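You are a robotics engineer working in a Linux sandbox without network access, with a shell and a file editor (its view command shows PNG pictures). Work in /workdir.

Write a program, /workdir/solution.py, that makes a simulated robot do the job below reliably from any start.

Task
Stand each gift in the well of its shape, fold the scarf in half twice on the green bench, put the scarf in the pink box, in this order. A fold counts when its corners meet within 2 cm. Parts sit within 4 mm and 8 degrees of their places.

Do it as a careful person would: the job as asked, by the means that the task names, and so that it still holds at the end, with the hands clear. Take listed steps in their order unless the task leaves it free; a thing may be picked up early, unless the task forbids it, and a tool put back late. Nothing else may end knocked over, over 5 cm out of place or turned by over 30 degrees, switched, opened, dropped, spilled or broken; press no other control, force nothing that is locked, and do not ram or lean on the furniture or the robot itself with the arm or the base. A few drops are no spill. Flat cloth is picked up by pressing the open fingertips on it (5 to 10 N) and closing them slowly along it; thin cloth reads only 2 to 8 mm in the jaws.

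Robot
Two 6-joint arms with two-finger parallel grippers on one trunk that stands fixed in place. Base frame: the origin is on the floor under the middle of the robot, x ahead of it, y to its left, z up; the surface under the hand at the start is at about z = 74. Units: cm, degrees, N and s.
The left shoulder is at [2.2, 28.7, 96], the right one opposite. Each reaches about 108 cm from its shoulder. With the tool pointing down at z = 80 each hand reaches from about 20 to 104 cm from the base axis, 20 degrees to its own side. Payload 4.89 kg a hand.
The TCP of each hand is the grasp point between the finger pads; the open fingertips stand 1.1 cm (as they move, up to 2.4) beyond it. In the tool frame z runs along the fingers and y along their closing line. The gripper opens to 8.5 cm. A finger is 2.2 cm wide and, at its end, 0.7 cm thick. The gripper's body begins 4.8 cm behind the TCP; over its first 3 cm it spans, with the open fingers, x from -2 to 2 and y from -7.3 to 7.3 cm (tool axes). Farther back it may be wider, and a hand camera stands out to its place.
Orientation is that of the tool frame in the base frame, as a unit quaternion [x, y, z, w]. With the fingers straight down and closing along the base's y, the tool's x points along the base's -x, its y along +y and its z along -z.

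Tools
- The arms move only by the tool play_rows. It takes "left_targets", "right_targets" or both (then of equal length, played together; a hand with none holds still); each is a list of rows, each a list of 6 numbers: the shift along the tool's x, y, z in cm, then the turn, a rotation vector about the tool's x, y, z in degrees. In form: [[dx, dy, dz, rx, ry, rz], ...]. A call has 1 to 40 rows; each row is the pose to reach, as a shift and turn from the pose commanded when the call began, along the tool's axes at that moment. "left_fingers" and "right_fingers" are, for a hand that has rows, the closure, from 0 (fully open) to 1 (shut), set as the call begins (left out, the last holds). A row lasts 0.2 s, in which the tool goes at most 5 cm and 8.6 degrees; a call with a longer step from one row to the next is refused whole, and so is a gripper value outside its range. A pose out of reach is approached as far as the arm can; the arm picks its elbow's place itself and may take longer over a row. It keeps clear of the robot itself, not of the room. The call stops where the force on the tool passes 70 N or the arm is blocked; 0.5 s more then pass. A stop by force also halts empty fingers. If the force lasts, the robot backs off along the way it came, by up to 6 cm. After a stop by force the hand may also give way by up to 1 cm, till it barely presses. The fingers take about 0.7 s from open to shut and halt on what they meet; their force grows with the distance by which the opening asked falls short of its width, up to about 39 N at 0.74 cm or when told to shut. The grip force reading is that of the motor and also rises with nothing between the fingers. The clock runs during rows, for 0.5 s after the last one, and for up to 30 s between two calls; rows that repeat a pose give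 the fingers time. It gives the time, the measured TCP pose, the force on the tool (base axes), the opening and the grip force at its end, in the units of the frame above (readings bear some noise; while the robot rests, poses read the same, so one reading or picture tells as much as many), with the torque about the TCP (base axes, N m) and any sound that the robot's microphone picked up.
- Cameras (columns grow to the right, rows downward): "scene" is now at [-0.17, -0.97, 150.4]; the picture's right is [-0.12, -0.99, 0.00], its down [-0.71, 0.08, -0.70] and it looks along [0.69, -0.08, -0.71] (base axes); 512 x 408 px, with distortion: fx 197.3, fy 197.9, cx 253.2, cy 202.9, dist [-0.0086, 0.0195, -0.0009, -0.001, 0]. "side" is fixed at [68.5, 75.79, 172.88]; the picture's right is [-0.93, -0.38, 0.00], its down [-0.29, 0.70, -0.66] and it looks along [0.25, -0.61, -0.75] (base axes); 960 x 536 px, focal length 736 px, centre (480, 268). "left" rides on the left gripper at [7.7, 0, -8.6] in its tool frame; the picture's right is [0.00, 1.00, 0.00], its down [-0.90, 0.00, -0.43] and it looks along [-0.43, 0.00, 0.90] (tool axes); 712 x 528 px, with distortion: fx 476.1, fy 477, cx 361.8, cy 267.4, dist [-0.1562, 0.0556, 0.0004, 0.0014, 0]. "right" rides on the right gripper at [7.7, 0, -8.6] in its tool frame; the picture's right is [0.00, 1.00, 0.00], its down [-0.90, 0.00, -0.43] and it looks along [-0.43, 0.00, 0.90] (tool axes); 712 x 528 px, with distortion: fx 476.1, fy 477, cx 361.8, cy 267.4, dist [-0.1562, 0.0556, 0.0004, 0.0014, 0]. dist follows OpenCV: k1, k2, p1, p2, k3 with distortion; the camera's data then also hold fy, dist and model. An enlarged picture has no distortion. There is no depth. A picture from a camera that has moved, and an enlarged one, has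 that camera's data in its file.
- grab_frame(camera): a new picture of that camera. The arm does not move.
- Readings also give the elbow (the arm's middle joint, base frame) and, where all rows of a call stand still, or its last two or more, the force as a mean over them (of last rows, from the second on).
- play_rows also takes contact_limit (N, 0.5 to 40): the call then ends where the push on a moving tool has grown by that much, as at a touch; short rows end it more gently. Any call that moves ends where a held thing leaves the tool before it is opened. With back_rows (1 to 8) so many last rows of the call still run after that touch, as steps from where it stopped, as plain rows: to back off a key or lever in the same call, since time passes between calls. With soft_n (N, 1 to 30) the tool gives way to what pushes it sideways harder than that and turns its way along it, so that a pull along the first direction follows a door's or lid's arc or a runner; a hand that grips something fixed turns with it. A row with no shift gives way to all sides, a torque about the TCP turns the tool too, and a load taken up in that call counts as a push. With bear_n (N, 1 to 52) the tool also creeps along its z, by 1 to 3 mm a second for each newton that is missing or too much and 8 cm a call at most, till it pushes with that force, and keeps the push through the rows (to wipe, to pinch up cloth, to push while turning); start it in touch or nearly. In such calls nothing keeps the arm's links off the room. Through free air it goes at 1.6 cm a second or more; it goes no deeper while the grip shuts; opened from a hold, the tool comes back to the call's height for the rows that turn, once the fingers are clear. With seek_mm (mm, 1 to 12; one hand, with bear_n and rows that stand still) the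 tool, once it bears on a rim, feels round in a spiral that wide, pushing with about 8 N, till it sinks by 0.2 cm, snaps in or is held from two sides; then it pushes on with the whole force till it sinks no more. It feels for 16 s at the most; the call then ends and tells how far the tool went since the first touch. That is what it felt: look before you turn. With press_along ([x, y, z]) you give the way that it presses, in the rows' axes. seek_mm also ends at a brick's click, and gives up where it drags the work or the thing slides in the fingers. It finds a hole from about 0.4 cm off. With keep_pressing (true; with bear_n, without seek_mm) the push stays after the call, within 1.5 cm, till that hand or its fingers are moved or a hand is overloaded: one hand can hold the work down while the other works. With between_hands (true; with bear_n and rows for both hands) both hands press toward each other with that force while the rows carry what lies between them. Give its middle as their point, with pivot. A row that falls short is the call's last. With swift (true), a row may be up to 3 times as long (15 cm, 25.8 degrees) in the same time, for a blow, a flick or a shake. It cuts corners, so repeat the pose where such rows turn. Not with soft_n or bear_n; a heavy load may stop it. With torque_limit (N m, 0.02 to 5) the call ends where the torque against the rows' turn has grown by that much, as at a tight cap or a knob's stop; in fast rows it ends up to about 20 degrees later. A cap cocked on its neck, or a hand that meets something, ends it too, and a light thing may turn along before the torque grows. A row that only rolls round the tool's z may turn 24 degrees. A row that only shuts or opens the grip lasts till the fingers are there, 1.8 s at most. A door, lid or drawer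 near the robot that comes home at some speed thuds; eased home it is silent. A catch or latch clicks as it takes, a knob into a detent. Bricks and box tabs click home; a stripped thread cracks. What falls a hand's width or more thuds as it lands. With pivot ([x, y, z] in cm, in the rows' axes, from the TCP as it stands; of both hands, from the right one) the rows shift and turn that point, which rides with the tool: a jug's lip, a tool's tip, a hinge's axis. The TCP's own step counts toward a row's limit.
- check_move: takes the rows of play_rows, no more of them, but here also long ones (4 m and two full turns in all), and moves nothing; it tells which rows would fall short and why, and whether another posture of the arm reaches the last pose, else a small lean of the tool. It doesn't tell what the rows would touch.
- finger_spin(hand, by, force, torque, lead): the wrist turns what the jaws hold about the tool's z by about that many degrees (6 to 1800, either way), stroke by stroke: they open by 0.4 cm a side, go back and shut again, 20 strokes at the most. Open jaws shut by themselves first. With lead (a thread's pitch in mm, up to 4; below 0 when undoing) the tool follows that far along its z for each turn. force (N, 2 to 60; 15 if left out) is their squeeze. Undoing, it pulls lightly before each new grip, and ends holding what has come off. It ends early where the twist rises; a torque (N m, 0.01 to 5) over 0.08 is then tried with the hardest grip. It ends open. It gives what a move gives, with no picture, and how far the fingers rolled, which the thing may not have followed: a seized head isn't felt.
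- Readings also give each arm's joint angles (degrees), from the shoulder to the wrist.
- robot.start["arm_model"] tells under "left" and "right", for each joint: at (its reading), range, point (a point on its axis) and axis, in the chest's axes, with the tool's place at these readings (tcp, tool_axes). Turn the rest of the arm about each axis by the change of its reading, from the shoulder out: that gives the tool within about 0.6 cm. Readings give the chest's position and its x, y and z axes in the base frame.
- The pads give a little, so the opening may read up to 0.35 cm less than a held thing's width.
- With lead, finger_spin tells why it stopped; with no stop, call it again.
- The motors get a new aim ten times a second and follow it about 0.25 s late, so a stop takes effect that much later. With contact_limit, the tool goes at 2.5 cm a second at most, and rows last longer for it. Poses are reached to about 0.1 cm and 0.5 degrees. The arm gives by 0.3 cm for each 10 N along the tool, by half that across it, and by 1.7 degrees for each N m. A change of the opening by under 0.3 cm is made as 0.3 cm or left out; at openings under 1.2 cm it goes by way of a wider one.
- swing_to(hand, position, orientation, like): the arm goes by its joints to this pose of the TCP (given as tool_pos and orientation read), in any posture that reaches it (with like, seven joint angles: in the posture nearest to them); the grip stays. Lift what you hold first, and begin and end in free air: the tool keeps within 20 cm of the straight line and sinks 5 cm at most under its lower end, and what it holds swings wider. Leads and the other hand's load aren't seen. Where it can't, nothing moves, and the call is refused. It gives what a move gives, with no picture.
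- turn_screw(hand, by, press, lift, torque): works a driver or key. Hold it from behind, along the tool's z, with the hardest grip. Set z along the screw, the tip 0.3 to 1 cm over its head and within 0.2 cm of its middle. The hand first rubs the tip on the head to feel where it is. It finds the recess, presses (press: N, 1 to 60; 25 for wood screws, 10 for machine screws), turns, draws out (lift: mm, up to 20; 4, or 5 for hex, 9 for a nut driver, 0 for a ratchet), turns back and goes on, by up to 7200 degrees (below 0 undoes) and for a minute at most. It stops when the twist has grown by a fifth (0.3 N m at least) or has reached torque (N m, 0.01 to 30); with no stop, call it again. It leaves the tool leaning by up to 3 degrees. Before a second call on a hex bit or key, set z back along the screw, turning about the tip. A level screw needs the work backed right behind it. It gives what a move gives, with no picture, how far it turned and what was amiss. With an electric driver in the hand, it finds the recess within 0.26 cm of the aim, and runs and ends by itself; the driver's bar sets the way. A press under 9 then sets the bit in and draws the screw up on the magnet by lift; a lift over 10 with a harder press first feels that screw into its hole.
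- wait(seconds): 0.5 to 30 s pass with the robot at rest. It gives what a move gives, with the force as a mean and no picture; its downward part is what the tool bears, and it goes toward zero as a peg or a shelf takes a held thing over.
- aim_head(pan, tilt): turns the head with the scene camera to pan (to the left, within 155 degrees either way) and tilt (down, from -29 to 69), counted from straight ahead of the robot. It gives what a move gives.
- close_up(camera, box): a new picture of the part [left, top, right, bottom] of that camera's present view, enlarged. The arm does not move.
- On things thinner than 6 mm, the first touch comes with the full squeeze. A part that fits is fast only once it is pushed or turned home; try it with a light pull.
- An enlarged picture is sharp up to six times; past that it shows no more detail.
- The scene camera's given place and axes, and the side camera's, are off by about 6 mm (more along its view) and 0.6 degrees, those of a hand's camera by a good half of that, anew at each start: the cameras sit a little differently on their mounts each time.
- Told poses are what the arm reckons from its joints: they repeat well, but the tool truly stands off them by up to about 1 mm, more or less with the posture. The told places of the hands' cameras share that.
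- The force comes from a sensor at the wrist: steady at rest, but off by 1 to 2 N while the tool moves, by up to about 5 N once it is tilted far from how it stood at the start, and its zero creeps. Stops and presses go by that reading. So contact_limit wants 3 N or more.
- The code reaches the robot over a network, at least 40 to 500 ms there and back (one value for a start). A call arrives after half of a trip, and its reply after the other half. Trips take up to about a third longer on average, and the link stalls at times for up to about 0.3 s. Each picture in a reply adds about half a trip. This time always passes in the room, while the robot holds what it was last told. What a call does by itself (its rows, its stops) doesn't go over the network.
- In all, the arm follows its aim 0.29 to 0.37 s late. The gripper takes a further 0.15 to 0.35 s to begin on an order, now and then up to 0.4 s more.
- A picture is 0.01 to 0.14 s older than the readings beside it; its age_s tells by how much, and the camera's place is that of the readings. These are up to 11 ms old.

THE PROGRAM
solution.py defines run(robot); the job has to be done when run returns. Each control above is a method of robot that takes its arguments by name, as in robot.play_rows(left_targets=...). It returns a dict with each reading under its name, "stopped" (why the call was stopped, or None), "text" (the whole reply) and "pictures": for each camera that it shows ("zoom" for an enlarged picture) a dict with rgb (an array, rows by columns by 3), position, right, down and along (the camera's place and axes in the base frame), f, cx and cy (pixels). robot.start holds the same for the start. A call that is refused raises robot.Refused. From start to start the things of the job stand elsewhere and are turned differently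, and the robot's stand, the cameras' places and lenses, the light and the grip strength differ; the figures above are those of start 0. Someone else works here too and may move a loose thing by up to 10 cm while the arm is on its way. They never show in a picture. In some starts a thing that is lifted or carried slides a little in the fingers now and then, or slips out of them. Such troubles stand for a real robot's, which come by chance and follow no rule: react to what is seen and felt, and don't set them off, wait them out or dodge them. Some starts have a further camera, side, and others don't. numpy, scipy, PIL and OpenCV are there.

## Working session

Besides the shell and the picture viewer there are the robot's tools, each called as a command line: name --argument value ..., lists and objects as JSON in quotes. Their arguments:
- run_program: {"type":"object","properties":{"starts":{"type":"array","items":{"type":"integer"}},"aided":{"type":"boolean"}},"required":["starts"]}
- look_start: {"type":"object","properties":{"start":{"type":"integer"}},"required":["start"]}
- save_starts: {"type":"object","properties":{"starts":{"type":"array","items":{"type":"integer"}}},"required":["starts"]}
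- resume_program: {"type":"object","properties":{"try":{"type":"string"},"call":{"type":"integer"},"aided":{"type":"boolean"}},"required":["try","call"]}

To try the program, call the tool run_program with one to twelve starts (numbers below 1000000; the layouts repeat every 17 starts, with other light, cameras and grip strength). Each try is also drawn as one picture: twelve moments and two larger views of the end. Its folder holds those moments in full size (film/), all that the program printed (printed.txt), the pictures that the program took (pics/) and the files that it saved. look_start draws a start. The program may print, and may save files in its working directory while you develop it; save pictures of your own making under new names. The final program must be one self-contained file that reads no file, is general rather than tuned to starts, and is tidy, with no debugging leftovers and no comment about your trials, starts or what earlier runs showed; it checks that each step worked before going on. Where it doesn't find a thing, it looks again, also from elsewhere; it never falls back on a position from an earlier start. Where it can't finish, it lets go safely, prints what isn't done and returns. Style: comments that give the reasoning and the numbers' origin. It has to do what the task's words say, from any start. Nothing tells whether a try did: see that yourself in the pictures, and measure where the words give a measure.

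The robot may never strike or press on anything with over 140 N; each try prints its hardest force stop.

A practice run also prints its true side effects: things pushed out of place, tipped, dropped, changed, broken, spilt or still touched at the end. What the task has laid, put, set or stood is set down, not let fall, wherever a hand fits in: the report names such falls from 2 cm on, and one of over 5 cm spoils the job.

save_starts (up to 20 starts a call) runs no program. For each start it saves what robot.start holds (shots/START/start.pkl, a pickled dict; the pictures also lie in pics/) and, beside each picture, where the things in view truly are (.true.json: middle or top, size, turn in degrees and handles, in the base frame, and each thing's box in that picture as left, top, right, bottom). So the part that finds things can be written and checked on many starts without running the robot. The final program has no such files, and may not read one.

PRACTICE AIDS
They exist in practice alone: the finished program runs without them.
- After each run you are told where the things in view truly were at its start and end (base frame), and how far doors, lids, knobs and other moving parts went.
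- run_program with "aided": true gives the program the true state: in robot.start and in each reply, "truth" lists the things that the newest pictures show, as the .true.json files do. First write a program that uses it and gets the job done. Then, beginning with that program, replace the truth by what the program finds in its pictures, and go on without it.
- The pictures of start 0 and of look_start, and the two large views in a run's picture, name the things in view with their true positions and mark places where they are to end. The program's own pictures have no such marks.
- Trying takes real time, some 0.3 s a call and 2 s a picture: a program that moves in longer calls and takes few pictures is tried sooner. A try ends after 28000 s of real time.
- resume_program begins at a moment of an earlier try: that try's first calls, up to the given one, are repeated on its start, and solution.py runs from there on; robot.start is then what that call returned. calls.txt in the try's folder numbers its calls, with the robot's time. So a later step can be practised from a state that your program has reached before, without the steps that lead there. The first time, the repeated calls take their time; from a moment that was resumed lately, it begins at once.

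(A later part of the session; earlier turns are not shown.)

View /workdir/v/a.png

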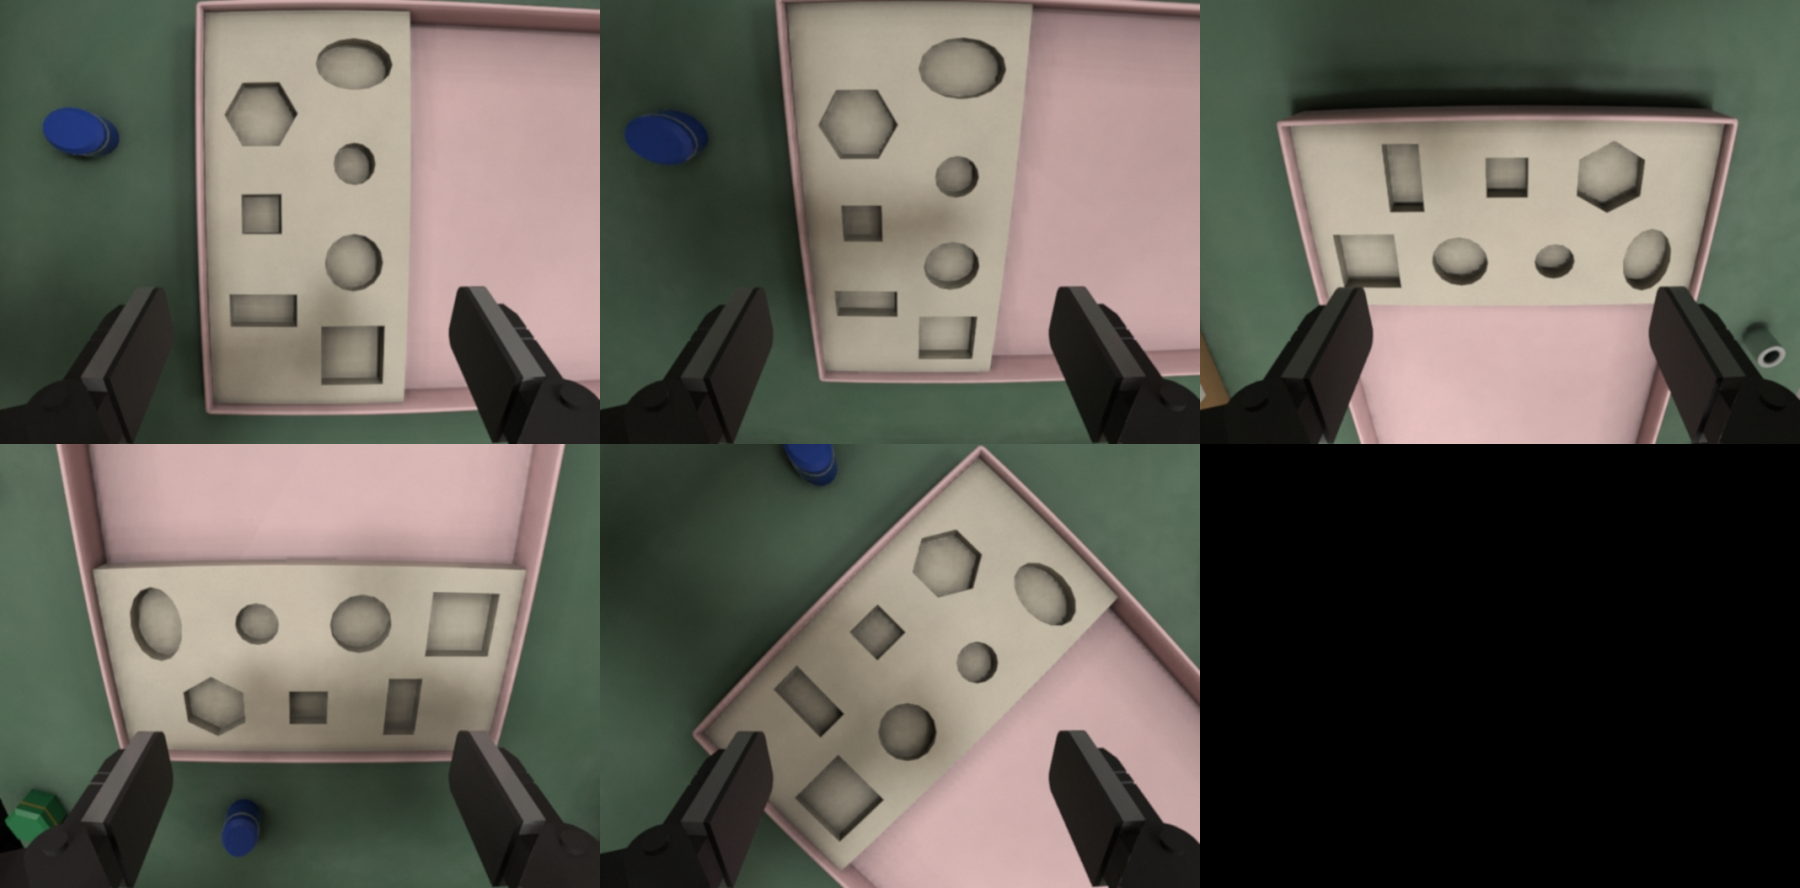

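View /workdir/v/b.png

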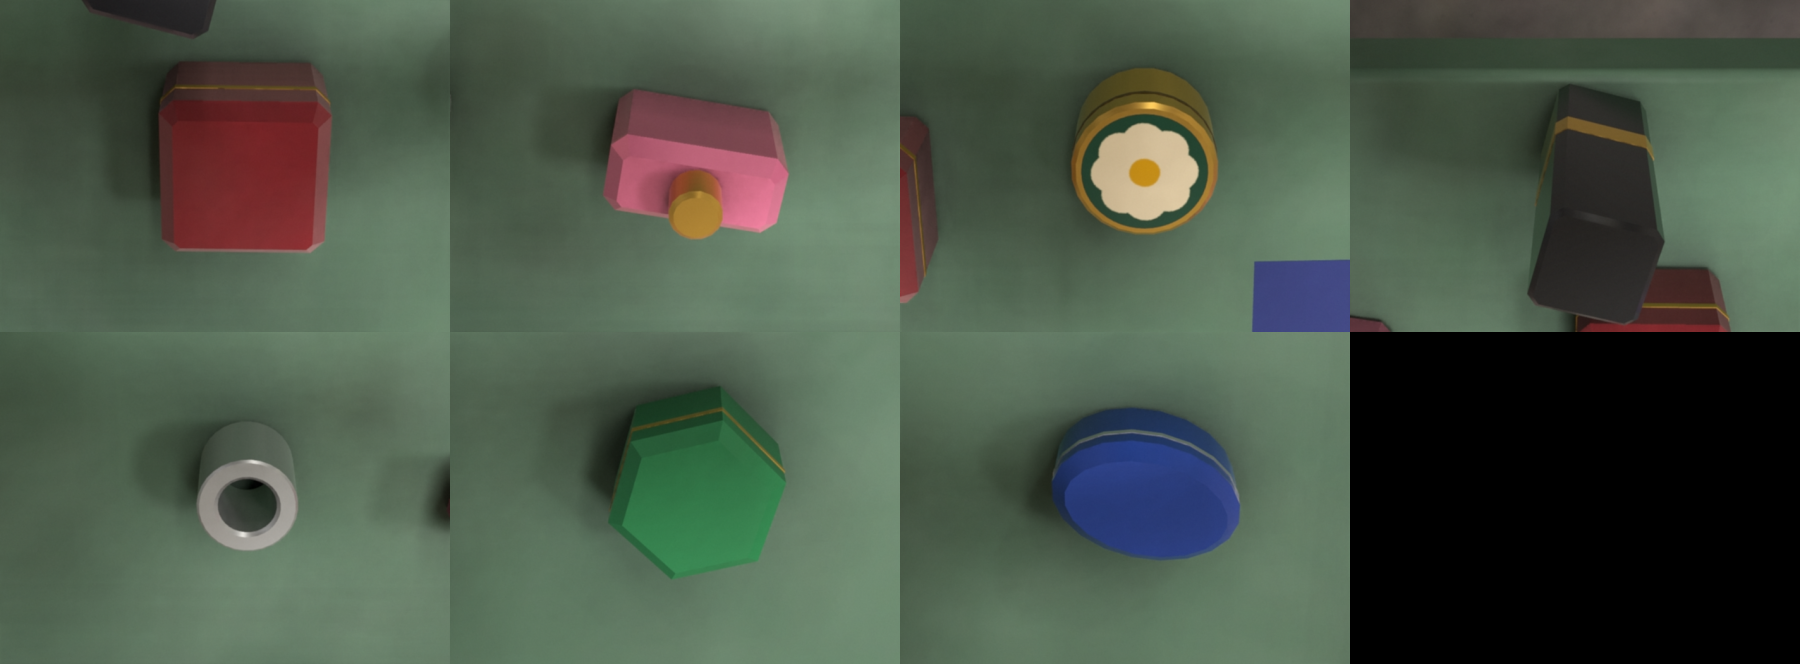

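```bash
cd /workdir; cat > dev/m1.py <<'E'
import pickle,numpy as np,cv2
from scipy.optimize import least_squares
from scipy.spatial.transform import Rotation as Rot
def project(p,P,cal):
    A=np.array([p['right'],p['down'],p['along']]); q=(P-p['position'])@A.T
    q=Rot.from_rotvec(np.radians(cal[3:])).apply(q-cal[:3])
    x,y=q[:,0]/q[:,2],q[:,1]/q[:,2]
    if p.get('dist') is not None:
        k1,k2,p1,p2,k3=p['dist']; r=x*x+y*y; s=1+r*(k1+r*(k2+r*k3))
        x,y=x*s+2*p1*x*y+p2*(r+2*x*x),y*s+p1*(r+2*y*y)+2*p2*x*y
    return np.c_[p['cx']+p['f']*x,p['cy']+p.get('fy',p['f'])*y]
def outline(kind,a,b):
    if kind=='box': V=np.array([[1,1],[-1,1],[-1,-1],[1,-1]])*[a/2,b/2]
    else:
        n={'hex':6,'round':16}[kind]; t=np.arange(n)*2*np.pi/n; V=np.c_[np.sin(-t),np.cos(t)]*[a/2/(.866 if n==6 else 1),b/2]
    k=48//len(V); s=((np.arange(k)+.5)/k*.7+.15)[:,None]
    return np.vstack([V[i]*(1-s)+V[(i+1)%len(V)]*s for i in range(len(V))]),np.vstack([np.tile(V[(i+1)%len(V)]-V[i],(k,1)) for i in range(len(V))])
W=[('round',75.4,-27.7,3.1,4.5),('round',81.2,-27.7,2.5,2.5),('round',87,-27.7,3.5,3.5),('box',92.7,-27.7,3.9,3.9),('hex',78.3,-33.3,3.8,4.3),('box',84,-33.3,2.4,2.4),('box',89.8,-33.3,2.1,4.1)]
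pics=[pickle.load(open(f'runs/002_start0/ins{i}.pkl','rb'))['pic'] for i in range(5)]
def model(x,z=None):
    o=[outline(w[0],*x[9+4*i:11+4*i]) for i,w in enumerate(W)]
    P=np.vstack([a[0]+x[7+4*i:9+4*i] for i,a in enumerate(o)]); T=np.vstack([a[1] for a in o])
    return np.c_[P,np.full(len(P),x[6] if z is None else z)],np.c_[T/np.linalg.norm(T,axis=1)[:,None],np.zeros(len(P))]
x=np.r_[np.zeros(6),75.8,np.array([w[1:] for w in W]).ravel()]
for r in (12,8,5,3,2,2):
    P,T=model(x); obs=[]
    for p in pics:
        g=cv2.GaussianBlur(p['rgb'].astype(np.float32).mean(2),(0,0),.8)
        u=project(p,P,x[:6]); n=project(p,P+np.cross(T,[0,0,1])*.02,x[:6])-u; t=project(p,P+T*.02,x[:6])-u; t/=np.linalg.norm(t,axis=1)[:,None]
        m=np.c_[t[:,1],-t[:,0]]; m*=np.sign((m*n).sum(1))[:,None]
        s=np.arange(-r-.5,r+.6,.5); q=(u[:,None]+m[:,None]*s[None,:,None]).astype(np.float32)
        pr=cv2.remap(g,q[...,0],q[...,1],cv2.INTER_CUBIC); d=pr[:,2:]-pr[:,:-2]; k=d[:,1:-1].argmax(1)+1; i=np.arange(len(k))
        a,b,c=d[i,k-1],d[i,k],d[i,k+1]; off=s[k+1]+.5*np.clip((a-c)/(2*(a-2*b+c)-1e-9),-1,1)
        obs.append((u+m*off[:,None],m,b>2))
    def res(x):
        P,_=model(x); return np.concatenate([(((project(p,P,x[:6])-o[0])*o[1]).sum(1))[o[2]] for p,o in zip(pics,obs)]+[x[:6]/.4])
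    f=least_squares(res,x,loss='soft_l1',f_scale=.5); x=f.x; print(r,np.median(abs(f.fun)),len(f.fun),np.round(x[:7],3))
print(np.round(x[7:].reshape(-1,4)-[84,-18.5,0,0],3)); print(np.round(np.sqrt(np.diag(np.linalg.inv(f.jac.T@f.jac)))[:11]*.3,3))
for j in (1,2,3):
    p=pics[j]; im=cv2.resize(p['rgb'][...,::-1],None,fx=2,fy=2,interpolation=cv2.INTER_CUBIC)
    for z,c in ((None,(0,0,255)),(74.4,(255,0,0))):
        for u in project(p,model(x,z)[0],x[:6]): cv2.circle(im,tuple(np.int32((u*2+.5)*16)),12,c,-1,cv2.LINE_AA,4)
    cv2.imwrite(f'v/w{j}.png',im)
E
python3 dev/m1.py; python3 - <<'E'
import json,glob
for s in range(17):
    T=json.load(open(glob.glob(f'/workdir/shots/{s}/pics/*scene.true.json')[0]))['things']
    d={t['name']:t for t in T}
    print(s,d['pink box'].get('centre'),'scarf',d['scarf']['centre'][:2],[ (t['name'][:6],t['centre'][:2]) for t in T if 'foot_top_z' in t and t['name']!='pink box'])
E
```

```text
12 0.27691316284115874 1686 [-1.4500e-01  1.5600e-01  3.0500e-01  1.4900e-01  7.5000e-02  7.5000e-02
  7.6237e+01]
8 0.2104062610992018 1686 [-1.0100e-01  1.7000e-01  2.8100e-01  1.2500e-01  1.7800e-01  5.7000e-02
  7.6246e+01]
5 0.21178031531354846 1686 [-1.0800e-01  1.6400e-01  2.5100e-01  1.4100e-01  1.6200e-01  5.9000e-02
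  7.6248e+01]
3 0.2128568910456587 1686 [-1.0800e-01  1.6600e-01  2.9300e-01  1.3400e-01  1.6200e-01  4.3000e-02
  7.6246e+01]
2 0.21116325091829574 1683 [-1.0800e-01  1.6400e-01  2.6900e-01  1.4000e-01  1.6300e-01  4.0000e-02
  7.6247e+01]
2 0.212667077804451 1683 [-1.0800e-01  1.6500e-01  2.8100e-01  1.3400e-01  1.6400e-01  4.0000e-02
  7.6246e+01]
[[ -8.743  -9.365   3.049   4.445]
 [ -2.942  -9.36    2.44    2.438]
 [  2.86   -9.355   3.442   3.439]
 [  8.663  -9.354   3.845   3.84 ]
 [ -5.842 -14.765   3.699   4.271]
 [ -0.04  -14.764   2.332   2.333]
 [  5.76  -14.759   2.032   4.03 ]]
[0.01  0.01  0.086 0.022 0.025 0.041 0.004 0.031 0.011 0.011 0.016]
0 [84.0, -18.5, 75.5] scarf [84.3, 24.1] [('ring b', [64.5, -3.8]), ('scent ', [64.9, -12.4]), ('pill b', [63.1, 3.1]), ('lipsti', [59.0, -5.2]), ('scarf ', [64.1, -19.3]), ('brooch', [61.7, -44.4]), ('locket', [78.8, -44.8])]
1 [84.0, -18.5, 75.5] scarf [78.0, 26.6] [('ring b', [62.0, -3.7]), ('scent ', [60.1, -14.9]), ('pill b', [65.7, -15.7]), ('lipsti', [64.2, -24.0]), ('scarf ', [66.7, -38.5]), ('brooch', [78.7, -48.3]), ('locket', [63.7, -32.2])]
2 [84.0, -38.5, 75.5] scarf [82.0, 6.3] [('ring b', [65.0, -48.8]), ('scent ', [80.0, -67.4]), ('pill b', [66.0, -25.0]), ('lipsti', [61.2, -33.4]), ('scarf ', [66.1, -18.8]), ('brooch', [64.8, -70.1]), ('locket', [67.5, -59.5])]
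3 None scarf [91.5, 10.9] [('ring b', [68.6, -27.8]), ('scent ', [68.8, -18.6]), ('pill b', [66.8, -12.3]), ('lipsti', [89.1, -63.3]), ('scarf ', [81.7, -55.9]), ('brooch', [76.6, -67.1]), ('locket', [67.1, -51.1])]
4 [84.0, -28.5, 75.5] scarf [84.4, 13.3] [('ring b', [65.6, -23.2]), ('scent ', [67.1, -36.7]), ('pill b', [64.3, -13.7]), ('lipsti', [60.9, -54.0]), ('scarf ', [67.7, -56.6]), ('brooch', [62.6, -47.4]), ('locket', [66.2, -30.0])]
5 [84.0, -18.5, 75.5] scarf [77.8, 24.3] [('ring b', [66.8, -6.8]), ('scent ', [64.0, 1.1]), ('pill b', [63.1, -13.2]), ('lipsti', [73.5, -41.6]), ('scarf ', [59.8, -5.3]), ('brooch', [63.8, -32.4]), ('locket', [66.8, -24.5]), ('folded', [78.6, 67.9]), ('folded', [79.4, 67.3]), ('folded', [79.2, 67.7])]
6 [89.0, -23.5, 75.5] scarf [90.9, 19.1] [('ring b', [65.3, -10.7]), ('scent ', [70.2, -31.9]), ('pill b', [67.3, 0.8]), ('lipsti', [85.9, -52.0]), ('scarf ', [71.1, -17.8]), ('brooch', [69.2, -24.6]), ('locket', [71.6, -12.8])]
7 [84.0, -23.5, 75.5] scarf [85.1, 19.9] [('ring b', [60.8, -14.6]), ('scent ', [64.6, -46.4]), ('pill b', [64.0, -3.5]), ('lipsti', [75.7, -52.6]), ('scarf ', [66.5, -15.7]), ('brooch', [81.5, -49.6]), ('locket', [59.4, -30.5])]
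8 None scarf [84.9, 6.7] [('ring b', [60.8, -26.5]), ('scent ', [66.5, -27.3]), ('pill b', [68.7, -19.9]), ('lipsti', [66.9, -61.2]), ('scarf ', [68.2, -46.7]), ('brooch', [61.6, -49.8]), ('locket', [63.2, -39.5])]
9 [84.0, -28.5, 75.5] scarf [85.7, 11.8] [('ring b', [64.4, -18.1]), ('scent ', [62.9, -38.3]), ('pill b', [60.9, -6.5]), ('lipsti', [61.5, -26.1]), ('scarf ', [65.7, -13.0]), ('brooch', [74.0, -57.5]), ('locket', [67.9, -24.7])]
10 [84.0, -23.5, 75.5] scarf [85.4, 20.4] [('ring b', [61.2, -0.5]), ('scent ', [61.1, -33.9]), ('pill b', [64.8, -16.1]), ('lipsti', [84.1, -49.3]), ('scarf ', [65.1, -22.4]), ('brooch', [73.0, -52.2]), ('locket', [67.2, -31.1])]
11 [84.0, -18.5, 75.5] scarf [80.5, 26.1] [('ring b', [68.0, -0.1]), ('scent ', [61.1, -19.2]), ('pill b', [61.9, 0.2]), ('lipsti', [65.5, -32.1]), ('scarf ', [63.2, -12.4]), ('brooch', [63.7, -26.6]), ('locket', [69.8, -51.5])]
12 [84.0, -18.5, 75.5] scarf [88.9, 22.8] [('ring b', [63.5, -5.1]), ('scent ', [68.3, -48.7]), ('pill b', [65.2, -13.2]), ('lipsti', [63.9, -27.8]), ('scarf ', [66.2, -34.1]), ('brooch', [68.8, -41.2]), ('locket', [63.7, -20.9])]
13 [84.0, -33.5, 75.5] scarf [86.5, 9.7] [('ring b', [67.2, -45.0]), ('scent ', [73.4, -59.9]), ('pill b', [65.5, -15.7]), ('lipsti', [60.2, -32.7]), ('scarf ', [62.7, -39.3]), ('brooch', [62.3, -26.0]), ('locket', [63.4, -52.0])]
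14 None scarf [87.9, 9.3] [('ring b', [60.8, -12.2]), ('scent ', [82.4, -55.9]), ('pill b', [66.6, -23.3]), ('lipsti', [75.0, -59.7]), ('scarf ', [59.7, -25.1]), ('brooch', [63.1, -54.7]), ('locket', [63.0, -40.5])]
15 None scarf [81.3, 4.7] [('ring b', [65.9, -25.6]), ('scent ', [67.2, -41.6]), ('pill b', [65.1, -19.4]), ('lipsti', [62.1, -62.8]), ('scarf ', [60.2, -24.2]), ('brooch', [71.2, -62.4]), ('locket', [65.0, -32.8])]
16 [84.0, -38.5, 75.5] scarf [81.2, 4.4] [('ring b', [62.1, -14.5]), ('scent ', [70.0, -62.7]), ('pill b', [66.6, -26.4]), ('lipsti', [64.1, -47.0]), ('scarf ', [68.2, -34.1]), ('brooch', [71.8, -70.5]), ('locket', [63.4, -40.3])]
```

View /workdir/v/w2.png

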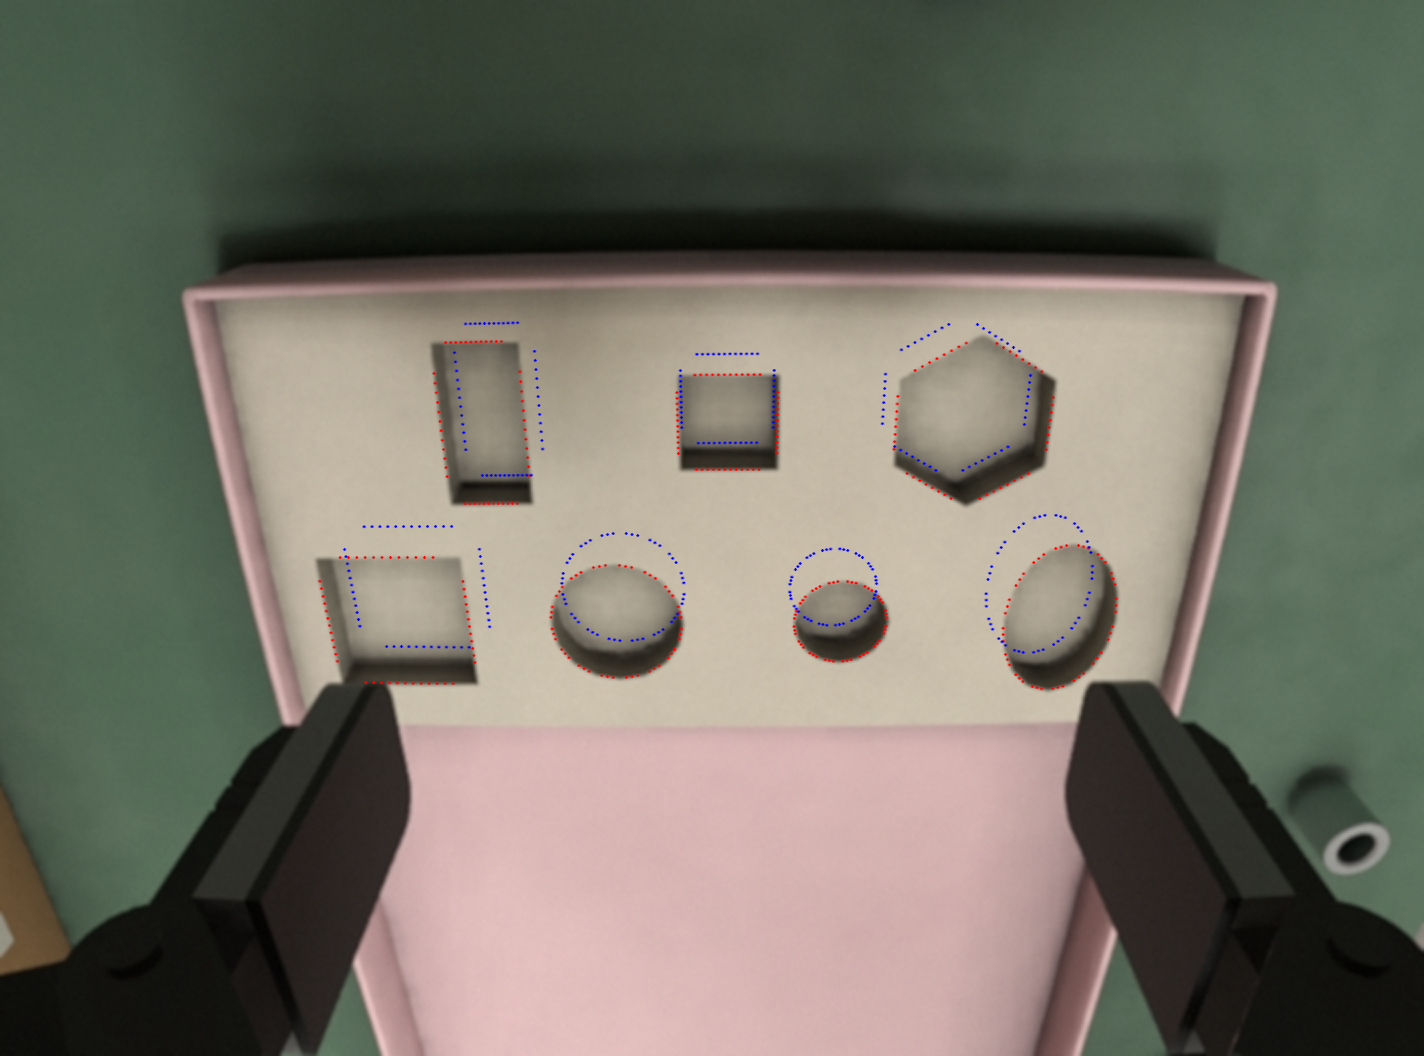

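```bash
cd /workdir; cat > dev/m2.py <<'E'
exec(open('dev/m1.py').read().split("def outline")[0])
cal=np.array([-0.108,0.165,0.281,0.134,0.164,0.04])
def chamf(a,b,c): return np.array([[a/2,b/2-c],[a/2-c,b/2],[-a/2+c,b/2],[-a/2,b/2-c],[-a/2,c-b/2],[c-a/2,-b/2],[a/2-c,-b/2],[a/2,c-b/2]])
def ngon(a,b,n): t=np.arange(n)*2*np.pi/n; return np.c_[-np.sin(t)*a/2,np.cos(t)*b/2]
M=[([64.5,-3.8],-1,[(chamf(3.6,3.6,.3),0),(chamf(3.6,3.6,.3),2.7),(chamf(3.1,3.1,.25),3.0),(chamf(3.6,3.6,.3),1.8)]),
([64.9,-12.4],-10,[(chamf(1.8,3.8,.3),0),(chamf(1.8,3.8,.3),3.0),(chamf(1.3,3.3,.2),3.2),(ngon(1,1,16),4.3)]),
([63.1,3.1],0,[(ngon(3.2,3.2,24),0),(ngon(3.2,3.2,24),2.2),(ngon(2.8,2.8,24),2.4)]),
([59.0,-5.2],-15,[(chamf(2.1,2.1,.15),0),(chamf(2.1,2.1,.15),6.3),(chamf(2.1,2.1,.15),2.2)]),
([64.1,-19.3],0,[(ngon(2.2,2.2,24),0),(ngon(2.2,2.2,24),2.4),(ngon(1.3,1.3,24),2.4)]),
([61.7,-44.4],254,[(ngon(4,4,6),0),(ngon(4,4,6),2.4),(ngon(3.3,3.3,6),2.7),(ngon(4,4,6),1.6)]),
([78.8,-44.8],-14,[(ngon(2.8,4.2,16),0),(ngon(2.8,4.2,16),2.2),(ngon(2.1,3.5,16),2.6),(ngon(2.8,4.2,16),1.5)])]
out=[]
for i,(c,yaw,rings) in enumerate(M):
    p=pickle.load(open(f'runs/002_start0/gift{i}.pkl','rb'))['pic']; im=np.clip(p['rgb'][...,::-1]*1.4,0,255).astype(np.uint8).copy()
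    for V,z in rings:
        P=Rot.from_euler('z',yaw,degrees=True).apply(np.c_[V,np.full(len(V),z)])+[c[0]-.04,c[1],74.04]
        cv2.polylines(im,[np.int32(project(p,P,cal)*16)],True,(0,255,255),1,cv2.LINE_AA,4)
    out.append(im[60:526,160:610])
cv2.imwrite('v/a.png',np.vstack([np.hstack(out[:4]),np.hstack(out[4:]+[out[0]*0])]))
E
python3 dev/m2.py
```

```text
(no output)
```

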